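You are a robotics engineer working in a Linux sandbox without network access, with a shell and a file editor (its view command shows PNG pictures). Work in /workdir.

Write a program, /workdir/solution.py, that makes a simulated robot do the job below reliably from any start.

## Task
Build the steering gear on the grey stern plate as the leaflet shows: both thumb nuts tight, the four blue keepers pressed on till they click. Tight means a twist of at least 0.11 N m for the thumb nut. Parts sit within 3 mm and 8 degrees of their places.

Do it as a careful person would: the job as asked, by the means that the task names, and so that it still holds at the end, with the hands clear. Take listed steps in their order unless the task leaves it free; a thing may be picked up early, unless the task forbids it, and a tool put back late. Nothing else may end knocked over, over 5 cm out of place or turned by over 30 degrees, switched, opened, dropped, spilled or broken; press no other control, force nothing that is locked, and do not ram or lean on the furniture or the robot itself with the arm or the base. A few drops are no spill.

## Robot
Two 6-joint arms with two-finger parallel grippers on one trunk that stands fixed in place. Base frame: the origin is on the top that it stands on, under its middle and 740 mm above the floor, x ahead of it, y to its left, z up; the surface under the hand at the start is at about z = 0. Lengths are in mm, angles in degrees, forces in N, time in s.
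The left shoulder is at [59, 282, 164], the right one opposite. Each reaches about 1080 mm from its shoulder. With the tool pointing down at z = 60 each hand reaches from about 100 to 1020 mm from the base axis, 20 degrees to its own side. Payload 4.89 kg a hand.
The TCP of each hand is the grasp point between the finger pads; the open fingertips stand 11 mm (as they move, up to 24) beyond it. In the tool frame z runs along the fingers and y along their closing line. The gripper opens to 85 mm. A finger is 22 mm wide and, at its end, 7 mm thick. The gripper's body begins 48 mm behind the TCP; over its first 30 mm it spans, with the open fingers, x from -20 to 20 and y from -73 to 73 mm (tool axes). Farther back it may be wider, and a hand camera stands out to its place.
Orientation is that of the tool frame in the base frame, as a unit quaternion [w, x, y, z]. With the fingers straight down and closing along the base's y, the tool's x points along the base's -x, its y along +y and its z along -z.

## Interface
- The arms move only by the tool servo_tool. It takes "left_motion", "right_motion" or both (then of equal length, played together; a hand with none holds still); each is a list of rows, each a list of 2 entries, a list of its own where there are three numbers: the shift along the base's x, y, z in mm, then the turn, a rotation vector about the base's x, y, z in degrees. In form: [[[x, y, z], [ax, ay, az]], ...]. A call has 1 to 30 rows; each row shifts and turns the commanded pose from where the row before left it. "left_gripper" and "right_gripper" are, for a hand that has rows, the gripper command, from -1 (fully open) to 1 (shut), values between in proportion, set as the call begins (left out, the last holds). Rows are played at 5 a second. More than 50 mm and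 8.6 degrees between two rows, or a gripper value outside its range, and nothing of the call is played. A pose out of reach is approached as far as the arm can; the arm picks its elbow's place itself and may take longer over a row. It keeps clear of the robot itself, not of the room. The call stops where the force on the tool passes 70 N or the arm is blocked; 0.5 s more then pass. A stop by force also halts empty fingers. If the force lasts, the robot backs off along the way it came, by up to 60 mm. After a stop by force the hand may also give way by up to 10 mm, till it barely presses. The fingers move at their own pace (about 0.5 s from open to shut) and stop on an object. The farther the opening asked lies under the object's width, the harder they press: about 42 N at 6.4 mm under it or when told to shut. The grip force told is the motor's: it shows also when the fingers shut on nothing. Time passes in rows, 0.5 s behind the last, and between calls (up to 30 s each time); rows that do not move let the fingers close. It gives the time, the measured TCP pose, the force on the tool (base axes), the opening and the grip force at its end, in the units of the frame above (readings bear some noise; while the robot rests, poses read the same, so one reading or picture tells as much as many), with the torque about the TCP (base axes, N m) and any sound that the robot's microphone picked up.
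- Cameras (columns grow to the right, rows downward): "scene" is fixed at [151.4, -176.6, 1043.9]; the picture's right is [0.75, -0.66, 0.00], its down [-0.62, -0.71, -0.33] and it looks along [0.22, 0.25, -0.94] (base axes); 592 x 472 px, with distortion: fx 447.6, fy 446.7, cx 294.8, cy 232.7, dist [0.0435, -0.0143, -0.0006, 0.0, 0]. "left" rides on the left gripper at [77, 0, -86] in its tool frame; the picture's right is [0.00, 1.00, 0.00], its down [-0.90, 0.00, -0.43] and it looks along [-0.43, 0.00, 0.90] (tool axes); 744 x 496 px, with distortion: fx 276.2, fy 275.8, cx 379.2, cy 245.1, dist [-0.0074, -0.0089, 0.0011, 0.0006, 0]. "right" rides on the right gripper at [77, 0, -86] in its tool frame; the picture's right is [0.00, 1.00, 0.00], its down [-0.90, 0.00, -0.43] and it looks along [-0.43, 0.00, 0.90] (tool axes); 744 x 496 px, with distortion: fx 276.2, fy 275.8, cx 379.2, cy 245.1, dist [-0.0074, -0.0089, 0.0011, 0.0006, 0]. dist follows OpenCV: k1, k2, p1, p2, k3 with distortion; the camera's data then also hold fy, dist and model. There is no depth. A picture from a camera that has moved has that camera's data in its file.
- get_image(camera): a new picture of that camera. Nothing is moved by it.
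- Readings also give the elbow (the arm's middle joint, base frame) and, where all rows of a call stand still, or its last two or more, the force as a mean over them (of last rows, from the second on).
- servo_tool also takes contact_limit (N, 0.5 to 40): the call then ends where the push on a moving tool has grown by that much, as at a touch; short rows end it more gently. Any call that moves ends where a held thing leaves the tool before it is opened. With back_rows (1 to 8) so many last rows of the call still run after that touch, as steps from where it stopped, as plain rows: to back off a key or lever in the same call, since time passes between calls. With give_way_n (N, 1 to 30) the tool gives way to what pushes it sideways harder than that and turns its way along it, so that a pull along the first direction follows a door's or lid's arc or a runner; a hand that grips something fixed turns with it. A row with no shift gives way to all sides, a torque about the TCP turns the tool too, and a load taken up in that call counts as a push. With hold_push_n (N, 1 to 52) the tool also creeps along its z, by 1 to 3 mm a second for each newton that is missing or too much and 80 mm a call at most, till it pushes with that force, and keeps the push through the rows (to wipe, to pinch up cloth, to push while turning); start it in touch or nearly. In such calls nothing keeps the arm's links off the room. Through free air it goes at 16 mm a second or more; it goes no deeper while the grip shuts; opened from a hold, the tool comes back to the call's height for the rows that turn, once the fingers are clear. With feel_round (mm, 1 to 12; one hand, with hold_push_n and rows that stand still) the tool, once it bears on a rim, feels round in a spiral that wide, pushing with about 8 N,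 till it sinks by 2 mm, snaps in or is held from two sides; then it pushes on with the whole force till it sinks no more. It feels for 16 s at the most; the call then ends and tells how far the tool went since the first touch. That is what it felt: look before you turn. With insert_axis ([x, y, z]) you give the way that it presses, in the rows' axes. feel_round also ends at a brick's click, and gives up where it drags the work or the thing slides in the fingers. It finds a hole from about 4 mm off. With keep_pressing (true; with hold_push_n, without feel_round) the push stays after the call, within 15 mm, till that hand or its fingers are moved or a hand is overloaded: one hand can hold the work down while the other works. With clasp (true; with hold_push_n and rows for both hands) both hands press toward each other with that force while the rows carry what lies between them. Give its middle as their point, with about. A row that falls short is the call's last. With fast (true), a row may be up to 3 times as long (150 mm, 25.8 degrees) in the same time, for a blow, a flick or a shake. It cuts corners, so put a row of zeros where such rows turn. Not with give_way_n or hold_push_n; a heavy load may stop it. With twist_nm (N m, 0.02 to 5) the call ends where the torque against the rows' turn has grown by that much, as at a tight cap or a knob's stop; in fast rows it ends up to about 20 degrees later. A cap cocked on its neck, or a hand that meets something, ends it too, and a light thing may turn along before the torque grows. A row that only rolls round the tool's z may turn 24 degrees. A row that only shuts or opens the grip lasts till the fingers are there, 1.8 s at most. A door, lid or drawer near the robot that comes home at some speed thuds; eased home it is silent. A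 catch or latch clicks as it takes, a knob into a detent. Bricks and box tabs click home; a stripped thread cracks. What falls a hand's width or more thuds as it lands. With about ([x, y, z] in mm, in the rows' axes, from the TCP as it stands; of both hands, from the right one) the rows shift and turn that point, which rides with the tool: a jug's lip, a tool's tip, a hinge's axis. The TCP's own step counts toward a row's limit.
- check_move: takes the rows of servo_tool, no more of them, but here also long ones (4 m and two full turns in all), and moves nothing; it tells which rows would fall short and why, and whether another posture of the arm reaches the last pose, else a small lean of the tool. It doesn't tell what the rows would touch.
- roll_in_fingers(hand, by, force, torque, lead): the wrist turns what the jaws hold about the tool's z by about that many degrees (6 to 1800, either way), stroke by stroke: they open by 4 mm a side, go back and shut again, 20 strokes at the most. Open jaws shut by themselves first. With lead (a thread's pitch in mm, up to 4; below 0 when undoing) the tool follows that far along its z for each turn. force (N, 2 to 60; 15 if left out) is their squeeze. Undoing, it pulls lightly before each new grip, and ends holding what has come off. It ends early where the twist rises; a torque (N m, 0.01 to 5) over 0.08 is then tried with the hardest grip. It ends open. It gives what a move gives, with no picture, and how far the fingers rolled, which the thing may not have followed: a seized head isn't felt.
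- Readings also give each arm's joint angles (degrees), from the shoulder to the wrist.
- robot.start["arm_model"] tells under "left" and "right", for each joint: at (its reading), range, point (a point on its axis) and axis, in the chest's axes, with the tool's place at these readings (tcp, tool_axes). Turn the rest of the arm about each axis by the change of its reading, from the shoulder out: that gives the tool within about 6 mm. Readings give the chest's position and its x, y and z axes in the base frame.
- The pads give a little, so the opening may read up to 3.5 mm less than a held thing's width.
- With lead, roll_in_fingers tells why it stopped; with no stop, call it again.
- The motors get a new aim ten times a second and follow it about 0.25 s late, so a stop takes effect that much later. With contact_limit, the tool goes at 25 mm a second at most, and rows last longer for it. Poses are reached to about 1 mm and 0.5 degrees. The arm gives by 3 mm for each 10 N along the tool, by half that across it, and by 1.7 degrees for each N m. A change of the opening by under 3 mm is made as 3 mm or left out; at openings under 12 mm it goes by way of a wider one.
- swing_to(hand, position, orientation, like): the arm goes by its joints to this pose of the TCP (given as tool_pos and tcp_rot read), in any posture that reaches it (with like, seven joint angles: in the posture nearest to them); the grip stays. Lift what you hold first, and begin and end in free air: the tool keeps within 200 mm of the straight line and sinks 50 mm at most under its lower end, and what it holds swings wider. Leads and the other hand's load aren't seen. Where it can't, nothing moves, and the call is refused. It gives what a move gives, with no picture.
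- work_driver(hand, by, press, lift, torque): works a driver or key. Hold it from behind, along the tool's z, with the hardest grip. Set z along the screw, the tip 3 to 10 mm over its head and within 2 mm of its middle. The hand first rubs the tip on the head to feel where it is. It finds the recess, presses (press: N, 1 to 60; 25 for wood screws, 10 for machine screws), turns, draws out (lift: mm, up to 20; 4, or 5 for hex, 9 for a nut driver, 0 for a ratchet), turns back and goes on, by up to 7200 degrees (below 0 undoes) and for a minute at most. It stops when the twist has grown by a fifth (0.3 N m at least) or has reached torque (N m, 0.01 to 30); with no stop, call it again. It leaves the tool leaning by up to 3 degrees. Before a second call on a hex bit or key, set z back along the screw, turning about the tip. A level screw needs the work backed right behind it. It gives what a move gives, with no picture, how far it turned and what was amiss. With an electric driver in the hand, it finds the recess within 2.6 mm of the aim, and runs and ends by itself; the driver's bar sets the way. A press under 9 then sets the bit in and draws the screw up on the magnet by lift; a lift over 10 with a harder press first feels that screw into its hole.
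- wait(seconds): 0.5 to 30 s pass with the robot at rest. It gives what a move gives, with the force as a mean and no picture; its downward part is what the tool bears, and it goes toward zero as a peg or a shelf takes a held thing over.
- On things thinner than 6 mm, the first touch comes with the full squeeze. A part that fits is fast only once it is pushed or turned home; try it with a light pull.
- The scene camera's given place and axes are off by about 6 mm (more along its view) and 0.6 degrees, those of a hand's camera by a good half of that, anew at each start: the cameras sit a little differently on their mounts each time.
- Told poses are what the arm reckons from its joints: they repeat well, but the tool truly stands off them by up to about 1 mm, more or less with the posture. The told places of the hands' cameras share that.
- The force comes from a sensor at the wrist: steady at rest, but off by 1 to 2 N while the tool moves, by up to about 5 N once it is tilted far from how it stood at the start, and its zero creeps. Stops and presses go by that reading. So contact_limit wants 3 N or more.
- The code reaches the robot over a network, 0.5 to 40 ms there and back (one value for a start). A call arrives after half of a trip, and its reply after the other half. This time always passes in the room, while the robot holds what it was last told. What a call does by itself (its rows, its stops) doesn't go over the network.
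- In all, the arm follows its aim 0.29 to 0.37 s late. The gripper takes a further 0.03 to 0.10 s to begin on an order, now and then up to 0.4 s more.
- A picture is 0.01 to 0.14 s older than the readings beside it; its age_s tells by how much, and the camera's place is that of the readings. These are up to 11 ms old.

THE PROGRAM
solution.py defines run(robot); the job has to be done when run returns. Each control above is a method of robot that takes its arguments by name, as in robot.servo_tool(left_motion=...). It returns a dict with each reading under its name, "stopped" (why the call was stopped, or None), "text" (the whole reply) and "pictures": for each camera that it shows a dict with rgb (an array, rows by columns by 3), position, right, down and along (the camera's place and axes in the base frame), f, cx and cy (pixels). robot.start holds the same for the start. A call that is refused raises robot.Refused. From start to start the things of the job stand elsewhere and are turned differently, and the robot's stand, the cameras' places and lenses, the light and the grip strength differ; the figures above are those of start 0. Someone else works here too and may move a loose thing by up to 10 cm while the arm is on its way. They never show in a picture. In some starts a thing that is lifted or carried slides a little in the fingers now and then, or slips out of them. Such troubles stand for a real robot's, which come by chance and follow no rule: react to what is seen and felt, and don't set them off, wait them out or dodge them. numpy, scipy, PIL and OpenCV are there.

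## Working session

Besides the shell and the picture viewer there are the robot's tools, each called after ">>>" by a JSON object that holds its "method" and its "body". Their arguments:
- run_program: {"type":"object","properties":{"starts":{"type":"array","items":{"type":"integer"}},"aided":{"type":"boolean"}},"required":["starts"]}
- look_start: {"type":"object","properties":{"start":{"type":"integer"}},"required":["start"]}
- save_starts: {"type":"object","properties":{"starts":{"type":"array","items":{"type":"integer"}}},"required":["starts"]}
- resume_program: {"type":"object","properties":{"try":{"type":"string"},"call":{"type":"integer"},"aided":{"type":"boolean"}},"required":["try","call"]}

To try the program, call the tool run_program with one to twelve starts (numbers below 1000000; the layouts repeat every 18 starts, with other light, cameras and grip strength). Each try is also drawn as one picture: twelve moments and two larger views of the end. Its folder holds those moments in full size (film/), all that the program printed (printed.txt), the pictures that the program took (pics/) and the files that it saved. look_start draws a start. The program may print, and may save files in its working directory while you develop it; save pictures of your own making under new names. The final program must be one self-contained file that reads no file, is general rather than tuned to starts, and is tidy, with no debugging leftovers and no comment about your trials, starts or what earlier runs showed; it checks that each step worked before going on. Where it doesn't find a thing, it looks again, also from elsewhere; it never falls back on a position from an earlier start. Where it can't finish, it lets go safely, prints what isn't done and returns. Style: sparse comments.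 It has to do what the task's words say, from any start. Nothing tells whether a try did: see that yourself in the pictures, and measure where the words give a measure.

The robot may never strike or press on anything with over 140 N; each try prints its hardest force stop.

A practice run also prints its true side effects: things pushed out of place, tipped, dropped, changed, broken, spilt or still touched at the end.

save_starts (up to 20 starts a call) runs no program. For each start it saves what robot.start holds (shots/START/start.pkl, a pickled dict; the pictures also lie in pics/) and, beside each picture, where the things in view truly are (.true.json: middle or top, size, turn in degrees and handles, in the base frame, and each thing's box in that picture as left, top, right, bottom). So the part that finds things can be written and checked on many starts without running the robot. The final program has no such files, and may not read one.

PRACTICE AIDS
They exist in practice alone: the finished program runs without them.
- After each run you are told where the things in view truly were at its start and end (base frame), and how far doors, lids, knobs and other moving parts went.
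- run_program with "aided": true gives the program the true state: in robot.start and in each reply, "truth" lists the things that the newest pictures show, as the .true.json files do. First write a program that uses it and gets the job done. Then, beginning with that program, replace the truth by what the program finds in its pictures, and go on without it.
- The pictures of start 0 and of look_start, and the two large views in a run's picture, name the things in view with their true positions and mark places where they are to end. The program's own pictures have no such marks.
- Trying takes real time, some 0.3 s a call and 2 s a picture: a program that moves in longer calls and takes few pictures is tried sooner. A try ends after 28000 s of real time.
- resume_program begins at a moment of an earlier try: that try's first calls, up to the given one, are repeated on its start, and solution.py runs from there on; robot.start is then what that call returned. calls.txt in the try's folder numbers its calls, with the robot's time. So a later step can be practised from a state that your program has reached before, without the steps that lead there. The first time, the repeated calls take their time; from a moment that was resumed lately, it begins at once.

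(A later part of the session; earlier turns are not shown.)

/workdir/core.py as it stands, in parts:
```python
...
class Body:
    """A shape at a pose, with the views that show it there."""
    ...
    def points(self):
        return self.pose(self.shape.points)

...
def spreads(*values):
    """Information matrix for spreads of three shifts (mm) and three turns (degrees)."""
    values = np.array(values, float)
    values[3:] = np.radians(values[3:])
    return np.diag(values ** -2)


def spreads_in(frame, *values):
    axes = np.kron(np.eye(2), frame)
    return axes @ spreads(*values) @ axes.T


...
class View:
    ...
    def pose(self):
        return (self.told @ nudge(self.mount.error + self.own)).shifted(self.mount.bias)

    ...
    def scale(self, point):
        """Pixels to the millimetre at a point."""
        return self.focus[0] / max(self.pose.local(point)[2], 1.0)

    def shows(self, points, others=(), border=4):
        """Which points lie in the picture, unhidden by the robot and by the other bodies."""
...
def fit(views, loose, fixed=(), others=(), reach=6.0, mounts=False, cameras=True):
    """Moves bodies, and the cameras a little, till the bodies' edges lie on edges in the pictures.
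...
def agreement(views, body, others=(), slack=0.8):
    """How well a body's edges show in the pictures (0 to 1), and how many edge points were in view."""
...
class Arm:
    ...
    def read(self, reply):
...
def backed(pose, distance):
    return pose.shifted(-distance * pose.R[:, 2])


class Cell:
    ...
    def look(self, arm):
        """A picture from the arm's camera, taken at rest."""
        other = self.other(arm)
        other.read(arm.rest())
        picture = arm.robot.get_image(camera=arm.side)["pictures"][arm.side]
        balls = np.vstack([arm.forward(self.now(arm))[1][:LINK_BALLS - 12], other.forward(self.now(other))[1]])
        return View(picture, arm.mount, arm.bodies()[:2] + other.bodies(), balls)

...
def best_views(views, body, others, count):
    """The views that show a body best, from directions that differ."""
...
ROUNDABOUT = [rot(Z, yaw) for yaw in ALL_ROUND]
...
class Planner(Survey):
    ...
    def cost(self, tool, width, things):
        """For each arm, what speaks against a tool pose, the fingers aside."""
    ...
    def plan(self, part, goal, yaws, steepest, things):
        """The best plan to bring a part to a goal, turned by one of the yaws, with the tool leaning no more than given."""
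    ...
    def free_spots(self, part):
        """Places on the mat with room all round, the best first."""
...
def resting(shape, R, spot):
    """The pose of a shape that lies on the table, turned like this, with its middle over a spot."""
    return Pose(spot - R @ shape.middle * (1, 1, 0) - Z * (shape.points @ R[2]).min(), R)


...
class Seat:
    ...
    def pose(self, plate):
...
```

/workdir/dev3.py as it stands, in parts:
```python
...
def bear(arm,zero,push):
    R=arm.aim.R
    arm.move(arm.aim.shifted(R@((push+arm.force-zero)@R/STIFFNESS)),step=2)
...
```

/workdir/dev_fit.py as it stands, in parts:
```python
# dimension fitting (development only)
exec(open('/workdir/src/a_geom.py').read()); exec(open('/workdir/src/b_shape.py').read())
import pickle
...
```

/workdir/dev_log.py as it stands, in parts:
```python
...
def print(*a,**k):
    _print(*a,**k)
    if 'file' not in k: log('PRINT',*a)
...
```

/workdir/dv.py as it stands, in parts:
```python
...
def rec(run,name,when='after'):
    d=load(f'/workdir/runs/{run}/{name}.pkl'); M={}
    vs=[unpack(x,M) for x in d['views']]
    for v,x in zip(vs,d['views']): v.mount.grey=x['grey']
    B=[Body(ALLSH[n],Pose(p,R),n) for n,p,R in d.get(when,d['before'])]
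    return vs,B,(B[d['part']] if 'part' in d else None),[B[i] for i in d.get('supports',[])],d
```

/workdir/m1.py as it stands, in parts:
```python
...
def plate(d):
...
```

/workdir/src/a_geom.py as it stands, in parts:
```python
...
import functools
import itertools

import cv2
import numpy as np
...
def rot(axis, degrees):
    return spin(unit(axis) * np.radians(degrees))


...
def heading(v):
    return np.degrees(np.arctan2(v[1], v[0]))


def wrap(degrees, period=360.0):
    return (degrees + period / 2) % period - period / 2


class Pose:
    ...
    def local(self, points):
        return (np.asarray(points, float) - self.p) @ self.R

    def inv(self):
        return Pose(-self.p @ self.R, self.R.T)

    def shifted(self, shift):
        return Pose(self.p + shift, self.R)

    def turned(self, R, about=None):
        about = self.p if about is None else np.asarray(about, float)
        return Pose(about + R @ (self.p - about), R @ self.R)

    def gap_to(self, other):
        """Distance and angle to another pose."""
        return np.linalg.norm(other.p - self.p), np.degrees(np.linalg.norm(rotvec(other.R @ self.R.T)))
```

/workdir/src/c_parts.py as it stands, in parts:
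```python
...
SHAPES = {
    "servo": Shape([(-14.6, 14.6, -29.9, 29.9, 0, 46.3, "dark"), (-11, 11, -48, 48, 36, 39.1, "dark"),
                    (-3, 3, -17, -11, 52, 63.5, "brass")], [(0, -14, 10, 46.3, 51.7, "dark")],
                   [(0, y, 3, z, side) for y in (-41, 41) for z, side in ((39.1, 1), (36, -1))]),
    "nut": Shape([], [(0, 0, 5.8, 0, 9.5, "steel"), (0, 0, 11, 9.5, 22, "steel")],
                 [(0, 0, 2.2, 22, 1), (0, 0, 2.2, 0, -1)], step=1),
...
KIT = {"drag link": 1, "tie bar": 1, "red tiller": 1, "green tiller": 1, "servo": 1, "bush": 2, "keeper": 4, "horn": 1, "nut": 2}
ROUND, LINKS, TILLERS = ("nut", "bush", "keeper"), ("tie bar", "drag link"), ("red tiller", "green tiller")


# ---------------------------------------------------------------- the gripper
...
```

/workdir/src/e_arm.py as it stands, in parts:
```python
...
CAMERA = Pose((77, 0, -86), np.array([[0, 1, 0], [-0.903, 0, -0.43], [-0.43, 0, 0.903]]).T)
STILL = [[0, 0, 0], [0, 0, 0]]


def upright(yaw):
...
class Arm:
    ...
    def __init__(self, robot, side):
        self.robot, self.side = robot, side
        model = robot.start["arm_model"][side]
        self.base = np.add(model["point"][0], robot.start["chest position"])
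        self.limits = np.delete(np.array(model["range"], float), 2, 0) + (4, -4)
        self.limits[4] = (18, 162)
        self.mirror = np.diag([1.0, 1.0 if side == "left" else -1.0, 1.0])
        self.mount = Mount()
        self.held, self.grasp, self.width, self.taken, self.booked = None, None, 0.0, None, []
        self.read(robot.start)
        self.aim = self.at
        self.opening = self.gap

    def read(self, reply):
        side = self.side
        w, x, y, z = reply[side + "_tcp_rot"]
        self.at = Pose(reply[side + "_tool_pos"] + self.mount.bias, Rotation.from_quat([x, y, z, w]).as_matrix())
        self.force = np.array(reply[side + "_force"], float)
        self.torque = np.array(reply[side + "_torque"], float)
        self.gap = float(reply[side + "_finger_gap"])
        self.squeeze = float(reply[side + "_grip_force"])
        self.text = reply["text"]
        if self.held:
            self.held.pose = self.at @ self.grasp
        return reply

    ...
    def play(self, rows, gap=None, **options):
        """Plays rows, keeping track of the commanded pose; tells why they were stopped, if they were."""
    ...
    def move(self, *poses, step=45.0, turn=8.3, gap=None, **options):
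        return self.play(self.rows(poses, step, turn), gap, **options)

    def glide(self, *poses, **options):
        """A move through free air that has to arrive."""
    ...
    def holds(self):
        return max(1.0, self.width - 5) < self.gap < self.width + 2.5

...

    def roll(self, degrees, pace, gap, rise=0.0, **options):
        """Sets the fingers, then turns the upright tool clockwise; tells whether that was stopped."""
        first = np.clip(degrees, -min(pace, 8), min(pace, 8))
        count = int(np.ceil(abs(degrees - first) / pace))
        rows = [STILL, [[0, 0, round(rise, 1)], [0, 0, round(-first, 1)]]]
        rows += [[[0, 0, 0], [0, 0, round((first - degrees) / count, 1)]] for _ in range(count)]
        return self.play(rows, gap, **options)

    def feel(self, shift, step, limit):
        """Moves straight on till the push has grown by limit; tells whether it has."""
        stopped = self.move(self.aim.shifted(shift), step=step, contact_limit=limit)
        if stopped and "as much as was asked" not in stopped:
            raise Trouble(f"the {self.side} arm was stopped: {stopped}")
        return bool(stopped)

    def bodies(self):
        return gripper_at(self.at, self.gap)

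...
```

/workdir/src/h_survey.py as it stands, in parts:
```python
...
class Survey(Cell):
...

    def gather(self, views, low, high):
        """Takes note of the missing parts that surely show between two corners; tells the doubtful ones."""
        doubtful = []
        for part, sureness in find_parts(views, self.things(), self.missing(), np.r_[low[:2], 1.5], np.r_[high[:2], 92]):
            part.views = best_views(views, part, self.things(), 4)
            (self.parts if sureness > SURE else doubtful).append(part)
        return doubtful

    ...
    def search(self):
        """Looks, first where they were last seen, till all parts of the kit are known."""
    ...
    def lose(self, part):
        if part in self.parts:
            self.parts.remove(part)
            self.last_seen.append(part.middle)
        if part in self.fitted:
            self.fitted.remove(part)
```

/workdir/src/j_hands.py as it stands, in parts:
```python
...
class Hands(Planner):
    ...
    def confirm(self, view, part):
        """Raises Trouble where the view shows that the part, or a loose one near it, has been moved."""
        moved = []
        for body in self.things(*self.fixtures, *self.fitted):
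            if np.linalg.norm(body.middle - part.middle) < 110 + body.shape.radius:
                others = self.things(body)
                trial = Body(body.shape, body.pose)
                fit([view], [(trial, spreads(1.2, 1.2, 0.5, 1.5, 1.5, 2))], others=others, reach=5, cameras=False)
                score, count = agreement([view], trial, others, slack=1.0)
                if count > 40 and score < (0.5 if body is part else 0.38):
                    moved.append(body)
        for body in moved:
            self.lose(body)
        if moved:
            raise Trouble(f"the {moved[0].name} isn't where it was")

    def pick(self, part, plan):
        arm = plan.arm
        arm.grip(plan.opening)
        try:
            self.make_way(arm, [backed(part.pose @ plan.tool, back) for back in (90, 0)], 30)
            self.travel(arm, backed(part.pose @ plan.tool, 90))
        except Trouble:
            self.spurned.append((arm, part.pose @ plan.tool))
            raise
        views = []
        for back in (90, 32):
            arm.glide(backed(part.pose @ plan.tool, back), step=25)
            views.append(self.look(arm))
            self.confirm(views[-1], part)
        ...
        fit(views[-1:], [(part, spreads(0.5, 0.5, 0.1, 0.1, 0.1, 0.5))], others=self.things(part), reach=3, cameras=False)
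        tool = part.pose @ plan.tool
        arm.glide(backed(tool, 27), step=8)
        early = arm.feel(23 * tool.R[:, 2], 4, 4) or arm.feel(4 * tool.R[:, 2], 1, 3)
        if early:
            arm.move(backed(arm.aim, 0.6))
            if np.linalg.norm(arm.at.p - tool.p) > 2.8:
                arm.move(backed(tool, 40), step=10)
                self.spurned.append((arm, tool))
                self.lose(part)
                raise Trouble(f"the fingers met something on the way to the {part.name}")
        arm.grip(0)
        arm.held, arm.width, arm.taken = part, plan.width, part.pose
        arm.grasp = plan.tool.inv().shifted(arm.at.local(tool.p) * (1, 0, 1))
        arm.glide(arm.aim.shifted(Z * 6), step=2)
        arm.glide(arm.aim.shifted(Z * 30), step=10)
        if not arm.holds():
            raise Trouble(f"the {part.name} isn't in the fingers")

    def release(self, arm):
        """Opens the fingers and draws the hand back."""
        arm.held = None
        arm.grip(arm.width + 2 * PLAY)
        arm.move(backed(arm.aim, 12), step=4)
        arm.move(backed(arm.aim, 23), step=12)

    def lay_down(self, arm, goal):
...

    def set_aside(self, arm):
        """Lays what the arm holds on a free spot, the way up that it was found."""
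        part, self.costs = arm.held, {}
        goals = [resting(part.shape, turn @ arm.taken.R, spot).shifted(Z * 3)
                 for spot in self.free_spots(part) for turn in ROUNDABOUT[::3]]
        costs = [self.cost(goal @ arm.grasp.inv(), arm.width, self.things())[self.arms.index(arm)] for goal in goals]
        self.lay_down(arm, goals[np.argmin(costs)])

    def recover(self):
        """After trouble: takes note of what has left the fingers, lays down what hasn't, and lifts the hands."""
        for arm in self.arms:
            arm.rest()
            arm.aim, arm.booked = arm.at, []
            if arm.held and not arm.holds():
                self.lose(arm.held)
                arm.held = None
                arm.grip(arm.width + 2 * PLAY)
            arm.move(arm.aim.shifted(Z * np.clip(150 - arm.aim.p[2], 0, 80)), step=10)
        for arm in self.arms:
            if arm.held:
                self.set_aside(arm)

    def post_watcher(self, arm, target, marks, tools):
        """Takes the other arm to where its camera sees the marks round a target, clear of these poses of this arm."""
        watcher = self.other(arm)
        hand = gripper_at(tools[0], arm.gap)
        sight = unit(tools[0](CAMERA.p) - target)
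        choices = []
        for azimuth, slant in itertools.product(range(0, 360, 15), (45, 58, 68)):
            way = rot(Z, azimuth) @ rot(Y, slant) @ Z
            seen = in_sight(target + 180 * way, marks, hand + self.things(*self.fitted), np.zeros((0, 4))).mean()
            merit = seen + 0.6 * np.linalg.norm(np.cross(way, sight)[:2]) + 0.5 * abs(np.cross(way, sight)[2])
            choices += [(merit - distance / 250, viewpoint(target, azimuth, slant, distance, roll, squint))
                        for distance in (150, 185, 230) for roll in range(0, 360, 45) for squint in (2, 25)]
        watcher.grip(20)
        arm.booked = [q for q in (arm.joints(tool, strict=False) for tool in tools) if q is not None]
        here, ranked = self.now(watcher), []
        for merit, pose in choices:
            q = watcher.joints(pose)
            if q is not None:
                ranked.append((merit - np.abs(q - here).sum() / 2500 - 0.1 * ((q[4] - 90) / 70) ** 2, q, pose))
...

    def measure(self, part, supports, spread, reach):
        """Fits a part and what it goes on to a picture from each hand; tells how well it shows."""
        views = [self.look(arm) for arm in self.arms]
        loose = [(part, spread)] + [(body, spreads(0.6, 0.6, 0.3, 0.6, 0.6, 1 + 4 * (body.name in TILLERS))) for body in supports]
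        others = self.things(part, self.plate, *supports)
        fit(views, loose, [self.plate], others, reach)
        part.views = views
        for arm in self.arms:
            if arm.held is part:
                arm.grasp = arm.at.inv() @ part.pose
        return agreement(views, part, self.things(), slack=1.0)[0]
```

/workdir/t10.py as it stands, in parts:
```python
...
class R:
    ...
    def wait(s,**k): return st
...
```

View /workdir/runs/017_start7/film.png

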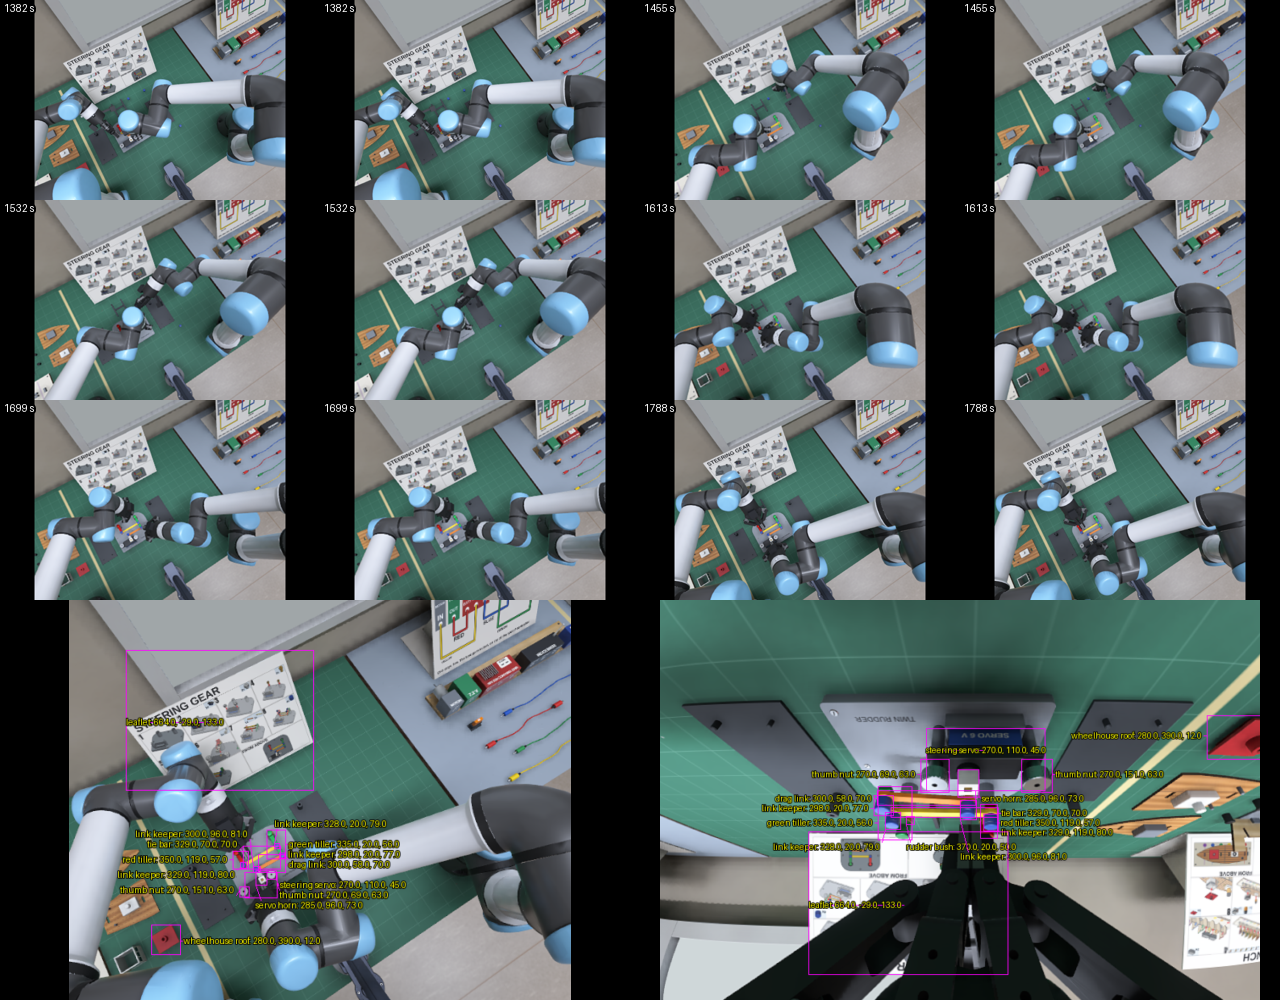

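```bash
cd /workdir && grep -n "^P \|^H \|STANCE\|snap" runs/017_start7/log.txt | sed -e 's/  */ /g' -e 's/ \(left\|right\) joints allow.*\]//' | cut -c1-200 | tail -52
```

```text
157:STANCE left 0.17 29 [-0.32 -0.27 -0.91] [ 0.54 0.45 -0.71]
171:H touch [ 0.52 0.34 -0.03]
173:H [ 0.52 -0.26 -0.23] [-0.9 2.7 8.3] False
175:H [ 0.52 -0.06 -0.43] [-2.3 1.5 23. ] False
177:H [ 0.62 -0.16 -0.43] [-2.6 4.3 28.6] False
188:P 0 4 [-0.29 0.08 0.13] [-0.1 0.2 4.3] H [-0.1 0. 0. ] [-2.9 4.3 28.7] False
191:P 0 5 [-0.39 0.08 -0.07] [-0.2 0.1 6.6] H [-0.1 0. 0. ] [-3.3 4.1 28.9] False
194:P 0 6 [-0.69 0.08 -0.57] [-0.9 -0.1 8.3] H [-0.1 0. 0. ] [-3. 4.1 28.5] False
195:#209 1632s r serv press<job p[-48. 43.21 111.12] F[-3.1 1.1 7.3] T[ 0.39 -0.48 -0.01] g0.0/35.0 heard: snap
197:P 0 7 [-0.49 -0.12 -1.27] [-1.5 1.4 10. ] H [-0.2 -0.1 0. ] [-3.2 4.7 29.5] True
198:#211 1634s l wait snap<press p[ 4.53 48.82 107.43] F[-1.6 3.8 28.6] T[ 0.2 0.3 -0.03] g0.0/34.8 
199:#213 1635s r wait snap<press p[-48. 43.21 111.02] F[-3. 0.8 7.4] T[ 0.4 -0.47 0. ] g0.0/35.0 
208:STANCE left 0.16 25 [-0.21 -0.37 -0.91] [ 0.66 0.24 -0.71]
222:H touch [0.86 0.15 0.37]
224:H [ 1.56 0.05 -0.63] [1.1 0.6 5.4] False
226:H [ 1.56 -0.05 -0.83] [-0.4 4.9 20.6] False
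228:H [ 1.66 -0.05 -0.93] [-2.2 5.6 29. ] False
237:P 1 3 [-0.1 -0.14 1.31] [ 0.1 -0.3 4.4] H [ 0.1 -0.2 0. ] [-1.9 5. 28.5] False
240:P 1 4 [-0.3 -0.04 0.91] [-0.3 -0.1 6.3] H [ 0.2 -0.2 0. ] [-1.8 4.7 28.4] False
243:P 1 5 [-0.1 -0.24 0.81] [-0.5 -0.2 6.4] H [ 0.2 -0.2 0. ] [-1.6 4.5 28.5] False
244:#255 1681s r serv press<job p[-51.35 -53.5 110.96] F[-1.4 -0.7 6.3] T[ 0.21 -0.53 -0.01] g0.0/35.2 heard: snap
246:P 1 6 [-0.2 -0.14 -0.09] [ 0.5 -0.2 9.6] H [ 0.1 -0.3 0.1] [-2.2 4.7 28.7] True
247:#257 1683s l wait snap<press p[ 4.68 -50.08 107.36] F[-0.6 4.4 28.6] T[ 0.2 0.25 -0.1 ] g0.0/35.0 
248:#259 1684s r wait snap<press p[-51.35 -53.4 110.96] F[-1.3 -0.4 6.2] T[ 0.21 -0.54 -0.02] g0.0/34.9 
257:STANCE left 0.06 26 [-0.13 -0.22 -0.97] [ 0.44 0.37 -0.82]
270:H touch [ 0.49 0.1 -0.04]
272:H [ 0.99 -0.4 -0.44] [0.9 1.7 6.4] False
274:H [ 1.39 -0.3 -0.84] [-2. 3.3 22.4] False
276:H [ 1.49 -0.4 -0.84] [-3.2 3.6 27.7] False
283:P 2 2 [-0.32 0.15 3.32] [-0.2 -0.2 4.4] H [ 0. -0.1 0. ] [-3.3 3.1 27.7] False
286:P 2 3 [-0.52 0.05 2.32] [-0.7 -0.5 5.9] H [-0.1 -0.2 0.1] [-3.7 2.8 27.9] False
289:P 2 4 [-0.62 0.25 1.72] [-0.7 -0.4 6.2] H [-0.2 -0.3 0.1] [-4.1 2.5 28.1] False
292:P 2 5 [-0.92 0.45 0.12] [-1.1 -0.2 6.9] H [-0.5 -0.3 0.4] [-5. 2.3 29.1] False
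294:#300 1726s r serv press<job p[-76.76 -53.66 109.87] F[-1.6 0.2 5.4] T[ 0.29 -0.25 0.05] g0.0/35.2 heard: snap
296:P 2 6 [-0.62 -0.25 -0.68] [-0.3 0.7 7.5] H [-0.5 -0.3 0.4] [-5.1 2.5 29.1] True
297:#302 1728s l wait snap<press p[ 1.5 -54.79 107.47] F[-4.2 2.8 29.6] T[0.24 0.19 0.01] g0.0/34.6 
298:#304 1729s r wait snap<press p[-76.96 -53.56 109.77] F[-1.3 -0.5 5.4] T[ 0.27 -0.3 0.01] g0.0/35.0 
307:STANCE right 0.29 39 [ 0.57 -0. -0.82] [-0.71 0. -0.71]
320:H touch [-0.34 0.06 -1.29]
322:H [-0.14 0.06 -1.39] [-2.1 0. 7.5] False
324:H [-0.04 0.16 -1.59] [-4.3 -5.5 20. ] False
326:H [-0.14 0.06 -1.69] [-2.9 -3.9 24.4] False
337:P 3 4 [ 0.92 -0.73 0.28] [0. 0.9 5.8] H [0. 0. 0.] [-2.9 -3.7 24.2] False
340:P 3 5 [ 1.22 -0.33 -0.62] [1.5 0.1 7.9] H [0. 0. 0.] [-3. -3.7 24.1] False
343:P 3 6 [ 1.52 -0.13 -0.92] [0.8 0. 9.9] H [0. 0.1 0. ] [-2.9 -3.7 24.2] False
345:#347 1776s r wait press<job p[-108.59 25.86 103.08] F[-3.8 -3.3 21.6] T[-0.07 -0.35 -0.03] g0.0/34.4 heard: snap
346:P 3 7 [ 0.82 -0.23 -1.22] [-2.5 1.2 13.1] H [0.1 0.1 0.1] [-2.8 -3.6 24.3] True
347:#348 1777s l wait snap<press p[-58.09 24.95 110.7 ] F[ 1.6 1.3 10.6] T[-0.05 0.64 0.04] g0.0/34.5 
348:#350 1778s r wait snap<press p[-108.59 25.86 103.08] F[-3.7 -3.4 21.5] T[-0.05 -0.35 0. ] g0.0/34.9 
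```

```bash
cd /workdir && cat > solution.py <<'E'
import numpy as np
from scipy.spatial.transform import Rotation
S=[[0,0,0],[0,0,0]]
def run(robot):
    def say(tag,r):
        w,x,y,z=r['right_tcp_rot']; R=Rotation.from_quat([x,y,z,w]).as_matrix()
        heard=[l for l in r['text'].split('\n') if 'heard' in l]
        print(tag,round(np.degrees(np.arctan2(R[1,0],R[0,0])),1),r['right_torque'][2],r['right_finger_gap'],r['right_grip_force'],(r['stopped'] or '')[15:60],*heard)
    def go(tag,deg,pace,gap,**k):
        rows=[S]+[[[0,0,0],[0,0,-np.sign(deg)*pace]] for _ in range(int(abs(deg)/pace))]
        say(tag,robot.servo_tool(right_motion=rows,right_gripper=1-gap/42.6,**k))
    def rest(n=1):
        print('  rest',[ (lambda r:(r['right_torque'][2],*[l for l in r['text'].split('\n') if 'heard' in l]))(robot.wait(seconds=1)) for _ in range(n)])
    rest(5)
    go('open',40,8,31)
    go('loosen',-64,4,0); rest()
    go('open',-24,8,31)
    go('fast',120,20,18.5,twist_nm=0.06); rest(2)
    go('open',-24,8,31); rest(2)
    go('firm',40,2,0,twist_nm=0.17); rest(3)
    for i in range(8):
        go('more',20,1,0,twist_nm=0.1); rest(2)
E
```

```text
(no output)
```

>>> {"method": "resume_program", "body": {"try": "015_start7", "call": 472}}

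```text
start 7: the program ran to its end; ended at 820 s after 43 calls; force stops 0; side effects: sg nut1 is still touched; picture: runs/018_start7/film.png
truly, at the start (base frame, mm): steering servo middle [235.0, -338.0, 32.0], turned 21.0 degrees; rudder bush middle [217.0, 90.0, 14.0], turned -137.0 degrees; rudder bush middle [517.0, -215.0, 14.0], turned 171.0 degrees; red tiller middle [515.0, 240.0, 7.0], turned -60.0 degrees; green tiller middle [359.0, -75.0, 13.0], turned 31.0 degrees; servo horn middle [436.0, -221.0, 10.0], turned -129.0 degrees; tie bar middle [538.0, 74.0, 3.0], turned -86.0 degrees; drag link middle [460.0, 71.0, 15.0], turned -93.0 degrees; thumb nut middle [149.0, -14.0, 11.0], turned -108.0 degrees; thumb nut middle [248.0, -181.0, 10.0], turned 0.0 degrees; link keeper middle [608.0, 280.0, 7.0], turned 82.0 degrees; link keeper middle [498.0, -1.0, 7.0], turned -21.0 degrees; link keeper middle [203.0, -174.0, 7.0], turned -27.0 degrees; link keeper middle [495.0, -107.0, 7.0], turned -85.0 degrees; leaflet middle [664.0, -29.0, 133.0], turned -91.0 degrees
truly, at the end (base frame, mm): steering servo middle [270.0, 110.0, 45.0], turned -90.0 degrees; rudder bush middle [217.0, 90.0, 14.0], turned -137.0 degrees; rudder bush middle [517.0, -215.0, 14.0], turned 171.0 degrees; red tiller middle [515.0, 240.0, 7.0], turned -60.0 degrees; green tiller middle [359.0, -75.0, 13.0], turned 31.0 degrees; servo horn middle [436.0, -221.0, 10.0], turned -129.0 degrees; tie bar middle [538.0, 74.0, 3.0], turned -86.0 degrees; drag link middle [460.0, 71.0, 15.0], turned -93.0 degrees; thumb nut middle [270.0, 69.0, 63.0], turned -117.0 degrees; thumb nut middle [270.0, 151.0, 63.0], turned 103.0 degrees; link keeper middle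 [608.0, 280.0, 7.0], turned 82.0 degrees; link keeper middle [498.0, -1.0, 7.0], turned -21.0 degrees; link keeper middle [203.0, -174.0, 7.0], turned -27.0 degrees; link keeper middle [495.0, -107.0, 7.0], turned -85.0 degrees; wheelhouse roof middle [280.0, 390.0, 12.0], turned -90.0 degrees; aft deck middle [405.0, 446.0, 16.0], turned -90.0 degrees
  rest [(-0.01,), (-0.01,), (0.0,), (-0.01,), (0.0,)]
open -40.7 0.0 31.6 0.1 
loosen 23.5 -0.01 21.2 45.1 
  rest [(-0.02,)]
open 47.4 -0.01 30.7 0.2 
fast 0.9 -0.1 20.3 12.4 5 (right hand): the torque grew by the amount
  rest [(-0.02,), (-0.01,)]
open 25.2 0.01 30.7 0.1 
  rest [(0.0,), (0.0,)]
firm 16.4 -0.12 22.0 45.1 6 (right hand): the torque grew by the amount
  rest [(-0.02,), (-0.01,), (0.01,)]
more 16.2 -0.12 22.0 44.6 3 (right hand): the torque grew by the amount
  rest [(-0.01,), (0.0,)]
more 15.9 -0.15 22.0 44.7 3 (right hand): the torque grew by the amount
  rest [(-0.03,), (-0.03,)]
more 15.7 -0.14 22.0 44.6 3 (right hand): the torque grew by the amount
  rest [(-0.03,), (-0.03,)]
more 15.4 -0.15 22.0 44.5 3 (right hand): the torque grew by the amount
  rest [(-0.02,), (-0.02,)]
more 15.3 -0.12 22.0 44.4 3 (right hand): the torque grew by the amount
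  rest [(0.01,), (0.01,)]
more 14.9 -0.17 22.0 44.7 4 (right hand): the torque grew by the amount
  rest [(-0.03,), (0.0,)]
more 14.8 -0.13 22.0 44.6 3 (right hand): the torque grew by the amount
  rest [(0.04,), (0.07,)]
more 14.6 -0.16 22.0 44.4 4 (right hand): the torque grew by the amount
  rest [(0.01,), (0.04,)]
```

```bash
cd /workdir && python3 - <<'E'
s=open('solution.py').read()
i=s.index("    rest(5)")
s=s[:i]+'''    go('open',40,8,31)
    go('loosen',-64,4,0)
    go('open',-24,8,31)
    go('fast',120,20,18.5,twist_nm=0.06)
    go('open',-48,8,31)
    for t in (0.15,0.2,0.25,0.3,0.4,0.5,0.65,0.8,1.0,1.3):
        go(f'firm {t}',24,1,0,twist_nm=t); rest(1)
'''
open('solution.py','w').write(s)
E
```

```text
(no output)
```

>>> {"method": "resume_program", "body": {"try": "015_start7", "call": 472}}

```text
start 7: the program ran to its end; ended at 825 s after 25 calls; force stops 0; side effects: sg nut1 is still touched; picture: runs/019_start7/film.png
truly, at the start (base frame, mm): steering servo middle [235.0, -338.0, 32.0], turned 21.0 degrees; rudder bush middle [217.0, 90.0, 14.0], turned -137.0 degrees; rudder bush middle [517.0, -215.0, 14.0], turned 171.0 degrees; red tiller middle [515.0, 240.0, 7.0], turned -60.0 degrees; green tiller middle [359.0, -75.0, 13.0], turned 31.0 degrees; servo horn middle [436.0, -221.0, 10.0], turned -129.0 degrees; tie bar middle [538.0, 74.0, 3.0], turned -86.0 degrees; drag link middle [460.0, 71.0, 15.0], turned -93.0 degrees; thumb nut middle [149.0, -14.0, 11.0], turned -108.0 degrees; thumb nut middle [248.0, -181.0, 10.0], turned 0.0 degrees; link keeper middle [608.0, 280.0, 7.0], turned 82.0 degrees; link keeper middle [498.0, -1.0, 7.0], turned -21.0 degrees; link keeper middle [203.0, -174.0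, 7.0], turned -27.0 degrees; link keeper middle [495.0, -107.0, 7.0], turned -85.0 degrees; leaflet middle [664.0, -29.0, 133.0], turned -91.0 degrees
truly, at the end (base frame, mm): steering servo middle [270.0, 110.0, 45.0], turned -90.0 degrees; rudder bush middle [217.0, 90.0, 14.0], turned -137.0 degrees; rudder bush middle [517.0, -215.0, 14.0], turned 171.0 degrees; red tiller middle [515.0, 240.0, 7.0], turned -60.0 degrees; servo horn middle [436.0, -221.0, 10.0], turned -129.0 degrees; tie bar middle [538.0, 74.0, 3.0], turned -86.0 degrees; drag link middle [460.0, 71.0, 15.0], turned -93.0 degrees; thumb nut middle [270.0, 69.0, 63.0], turned -117.0 degrees; thumb nut middle [270.0, 151.0, 63.0], turned 59.0 degrees; link keeper middle [608.0, 280.0, 7.0], turned 82.0 degrees; link keeper middle [498.0, -1.0, 7.0], turned -21.0 degrees; link keeper middle [203.0, -174.0, 7.0], turned -27.0 degrees; link keeper middle [495.0, -107.0, 7.0], turned -85.0 degrees; wheelhouse roof middle [280.0, 390.0, 12.0], turned -90.0 degrees; aft deck middle [405.0, 446.0, 16.0], turned -90.0 degrees; wheelhouse middle [280.0, 480.0, 22.0], turned -90.0 degrees
open -40.5 -0.03 31.6 0.0 
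loosen 23.2 0.0 21.2 44.6 
open 47.5 0.01 30.7 0.2 
fast -10.9 0.01 20.9 14.0 6 (right hand): the torque grew by the amount
open 37.3 -0.01 31.3 0.0 
firm 0.15 36.8 -0.13 20.3 44.4 3 (right hand): the torque grew by the amount
  rest [(-0.03,)]
firm 0.2 35.4 -0.14 20.3 44.6 4 (right hand): the torque grew by the amount
  rest [(0.04,)]
firm 0.25 26.3 -0.23 20.3 44.6 12 (right hand): the torque grew by the amoun
  rest [(0.03,)]
firm 0.3 21.7 -0.21 20.3 44.7 8 (right hand): the torque grew by the amount
  rest [(-0.03,)]
firm 0.4 13.2 -0.14 20.3 44.8 12 (right hand): the torque grew by the amoun
  rest [(-0.01,)]
firm 0.5 5.0 -0.11 20.3 44.6 13 (right hand): the torque grew by the amoun
  rest [(0.07,)]
firm 0.65 -17.9 0.34 21.5 45.0 
  rest [(0.14,)]
firm 0.8 -42.7 0.03 21.2 44.9 
  rest [(-0.05,)]
firm 1.0 -65.9 0.35 21.5 44.2 
  rest [(0.13,)]
firm 1.3 -90.4 -0.01 21.2 44.8 
  rest [(-0.08,)]
```

```bash
cd /workdir
cp -r src src_015 && python3 - <<'E'
import re
def sub(f,a,b,n=1):
    s=open(f).read(); assert s.count(a)>=1,(f,a); open(f,'w').write(s.replace(a,b,n))
E='src/e_arm.py'
sub(E,'''STILL = [[0, 0, 0], [0, 0, 0]]
''','''STILL = [[0, 0, 0], [0, 0, 0]]
STIFFNESS = np.array([6.7, 6.7, 3.4])
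''')
sub(E,'''        self.read(robot.start)
''','''        self.clicked = False
        self.read(robot.start)
''')
sub(E,'''        self.torque = np.array(reply[side + "_torque"], float)
''','')
sub(E,'''        self.squeeze = float(reply[side + "_grip_force"])
        self.text = reply["text"]
''','''        self.clicked |= bool(re.search("heard.*(snap|click)", reply["text"]))
''')
sub('src/a_geom.py','import itertools\n','import itertools\nimport re\n')
s=open(E).read()
a=s.index('    def roll(');b=s.index('    def feel(')
s=s[:a]+'''    def roll(self, degrees, pace, gap, rise=0.0, **options):
        """Sets the fingers, then turns the upright tool clockwise; tells whether a twist stopped it, and how far it got."""
        first, start = np.clip(degrees, -min(pace, 8), min(pace, 8)), self.aim
        count = int(np.ceil(abs(degrees - first) / pace))
        rows = [STILL, [[0, 0, round(rise, 1)], [0, 0, round(-first, 1)]]]
        rows += [[[0, 0, 0], [0, 0, round((first - degrees) / count, 1)]] for _ in range(count)]
        stopped = self.play(rows, gap, **options) or ""
        return "torque grew" in stopped, degrees / 2 + wrap(heading(start.R[:, 0]) - heading(self.at.R[:, 0]) - degrees / 2)

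'''+s[b:]
s=s.replace('''    def bodies(self):
''','''    def bear(self, zero, push):
        """Shifts the aim so that the tool, which touches something, pushes with about this force."""
        R = self.aim.R
        self.move(self.aim.shifted(R @ ((push + self.force - zero) @ R / STIFFNESS)), step=2)

    def bodies(self):
''')
open(E,'w').write(s)

H='src/h_survey.py'
sub(H,'''        doubtful = []
        for part, sureness''','''        for part in self.things(*self.fixtures, *self.fitted):
            if (part.middle > low - 30)[:2].all() and (part.middle < high + 30)[:2].all():
                close = [view for view in views if view.scale(part.middle) > 0.7]
                if not self.shown(part, best_views(close, part, self.things(part), 4), 0.45):
                    self.parts.remove(part)
        doubtful = []
        for part, sureness''')
sub(H,'''    def gather(self''','''    def shown(self, part, views, least):
        """False where the views show that a part is no longer about where it was."""
        trial, others = Body(part.shape, part.pose), self.things(part)
        fit(views, [(trial, spreads(1.2, 1.2, 0.5, 1.5, 1.5, 2))], others=others, reach=5, cameras=False)
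        score, count = agreement(views, trial, others, slack=1.0)
        return count <= 40 or score > least

    def gather(self''')
sub(H,'''"""Takes note of the missing parts that surely show between two corners; tells the doubtful ones."""''',
 '''"""Takes note of the parts that have gone from between two corners, or surely show there; tells doubtful ones."""''')

J='src/j_hands.py'
s=open(J).read()
a=s.index('        moved = []');b=s.index('        for body in moved')
s=s[:a]+'''        moved = [body for body in self.things(*self.fixtures, *self.fitted)
                 if np.linalg.norm(body.middle - part.middle) < 110 + body.shape.radius
                 and not self.shown(body, [view], 0.5 if body is part else 0.38)]
'''+s[b:]
s=s.replace('''    def pick(self, part, plan):
        arm = plan.arm
''','''    def take(self, part, plan):
        """Shuts the fingers on a part."""
        arm = plan.arm
''')
s=s.replace('''                self.spurned.append((arm, tool))
                self.lose(part)
''','''                self.spurned.append((arm, tool))
                if part not in self.fitted:
                    self.lose(part)
''')
s=s.replace('''        arm.glide(arm.aim.shifted(Z * 6), step=2)
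''','''
    def pick(self, part, plan):
        arm = plan.arm
        self.take(part, plan)
        arm.glide(arm.aim.shifted(Z * 6), step=2)
''')
a=s.index('    def set_aside');b=s.index('    def post_watcher')
s=s[:a]+'''    def set_aside(self, arm):
        """Lays what the arm holds on a free spot, the way up that it was found."""
        part, self.costs = arm.held, {}
        goals = [resting(part.shape, turn @ arm.taken.R, spot).shifted(Z * 3)
                 for spot in self.free_spots(part) for turn in ROUNDABOUT[::3]]
        costs = [self.cost(goal @ arm.grasp.inv(), arm.width, self.things())[self.arms.index(arm)] for goal in goals]
        self.spurned.append((arm, goals[np.argmin(costs)] @ arm.grasp.inv()))
        self.lay_down(arm, goals[np.argmin(costs)])

    def withdraw(self, arm):
        """Lifts a hand out of wherever it is; a part that is caught there, or has left the fingers, is given up."""
        arm.rest()
        arm.aim, arm.booked, part = arm.at, [], arm.held
        rise = np.clip(160 - arm.aim.p[2], 0, 70)
        if part:
            caught = part in self.fitted or not arm.holds() or arm.move(arm.aim.shifted(Z * rise), step=5, contact_limit=8)
            if caught or not arm.holds():
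                self.release(arm)
                if part not in self.fitted:
                    self.lose(part)
        elif rise:
            arm.move(backed(arm.aim, 30), step=8, contact_limit=15)
        if not arm.held:
            arm.move(arm.aim.shifted(Z * np.clip(160 - arm.aim.p[2], 0, 70)), step=10, contact_limit=15)

    def recover(self):
        """After trouble: lifts the hands and lays down what they hold."""
        for _ in range(4):
            for arm in self.arms:
                self.withdraw(arm)
            try:
                for arm in self.arms:
                    if arm.held:
                        self.set_aside(arm)
                return
            except Trouble as trouble:
                print(trouble)
        for arm in self.arms:
            if arm.held:
                arm.move(arm.aim.shifted(-Z * arm.held.points[:, 2].min()), step=4, contact_limit=4)
                self.lose(arm.held)
                self.release(arm)

'''+s[b:]
a=s.index('    def measure')
s=s[:a]+'''    def measure(self, part, supports, spread, reach):
        """Fits a part and what it goes on to a picture from each hand; tells how well it shows."""
        views = part.views = [self.look(arm) for arm in self.arms]
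        holders = [arm for arm in self.arms if arm.held is part]
        self.fit_together(views, part, supports, spread, reach, holders[0].at if holders else Pose(part.middle, rot(X, 90)))
        for arm in holders:
            arm.grasp = arm.at.inv() @ part.pose
        return agreement(views, part, self.things(), slack=1.0)[0]

    def fit_together(self, views, part, supports, spread, reach, frame):
        """While the part shows poorly, it is also tried shifted along the frame's axes and turned about its y."""
        def merit(body):
            scores = np.array([agreement([view], body, things, slack=1.0) for view in views])
            weights = np.minimum(scores[:, 1], 50)
            return scores[:, 0] @ weights / max(weights.sum(), 60)

        things, start = self.things(part), part.pose
        loose = [(part, spread)] + [(body, spreads(0.6, 0.6, 0.3, 1, 1, 1 + 4 * (body.name in SWINGING))) for body in supports]
        fit(views, loose, [self.plate], self.things(part, self.plate, *supports), reach)
        for _ in range(3):
            score = merit(part)
            if score > 0.85:
                return
            poses = [start] + [pose.shifted(4 * way) for pose in (start, part.pose) for way in np.vstack([frame.R.T, -frame.R.T])]
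            poses += [part.pose.turned(rot(frame.R[:, 1], turn), frame.p) for turn in (-10, 10)]
            rivals = [Body(part.shape, pose) for pose in poses]
            for rival in rivals:
                fit(views, [(rival, spread)], others=things, reach=4, cameras=False)
            best = max(rivals, key=merit)
            if merit(best) < score + 0.03:
                return
            start = part.pose = best.pose
            fit(views, loose, [self.plate], self.things(part, self.plate, *supports), 3)
'''
open(J,'w').write(s)
sub('src/c_parts.py','''("red tiller", "green tiller")
''','''("red tiller", "green tiller")
SWINGING = (*TILLERS, "horn")
''')
E
cat > t12.py <<'E'
# offline test of fit_together on recorded measurements
from dv import *
import sys
class Fake(Hands):
    def __init__(s,B): s.fixtures=[b for b in B if b.name not in SHAPES]; s.parts=[b for b in B if b.name in SHAPES]; s.arms=[]; s.plate=[b for b in B if b.name=='plate'][0]
run=sys.argv[1]
for f in sorted(glob.glob(f'runs/{run}/m*.pkl')):
    n=f.split('/')[-1][:-4]
    vs,B,part,sup,d=rec(run,n,'before'); old=Pose(*d['after'][d['part']][1:])
    for v in vs: v.own[:]=0
    h=Fake(B); hands=[Pose(p,R) for p,R,g in d['views'][0]['hands']]
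    held=[p for p in hands if np.linalg.norm(p.p-part.middle)<45 and np.linalg.norm(p((0,0,20))-part.middle)<28+20*(part.name in TILLERS)]
    t=time.time()
    h.fit_together(vs,part,sup,spreads_in(held[0].R,2.5,0.8,2.5,1.5,6,2) if held else spreads(0.8,0.8,3,2,2,4),6,held[0] if held else Pose(part.middle,rot(X,90)))
    sc=[agreement([v],part,h.things(),slack=1.0) for v in vs]
    d_,a_=old.gap_to(part.pose)
    if d_>0.7 or min(s for s,_ in sc)<0.7 or time.time()-t>3: print(n,part.name,len(held),[(round(float(s),2),c) for s,c in sc],round(d_,1),round(a_,1),h.plate.pose.local(part.pose.p),round(time.time()-t,1))
E
python3 build.py; OMP_NUM_THREADS=1 python3 t12.py 015_start7 2>&1 | tail -30 | cut -c1-200
```

```text
m21 nut 0 [(0.0, 0), (0.91, 140)] 0.4 0.6 [-101.54   81.78   48.25] 0.2
m31 bush 0 [(0.82, 107), (0.84, 108)] 0.8 2.0 [  0.39 -49.03  35.86] 0.3
m34 red tiller 0 [(0.8, 250), (0.84, 212)] 3.9 5.4 [  1.84  53.03 111.54] 0.9
m35 red tiller 1 [(0.81, 248), (0.64, 198)] 3.8 1.4 [ 0.15 52.95 99.97] 1.4
m66 keeper 0 [(0.88, 80), (0.89, 68)] 3.4 6.9 [-42.91  47.74  69.92] 0.4
m76 keeper 1 [(0.89, 60), (0.83, 24)] 0.8 7.2 [-71.93 -47.48  86.45] 0.4
m80 keeper 1 [(0.91, 61), (0.68, 24)] 0.0 0.1 [-69.56  27.96  97.46] 0.3
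m81 keeper 1 [(0.94, 61), (0.62, 26)] 0.1 0.3 [-69.19  25.27  85.77] 0.3
m82 keeper 1 [(0.9, 81), (0.88, 81)] 4.6 26.3 [-67.1   23.97  70.58] 0.7
```

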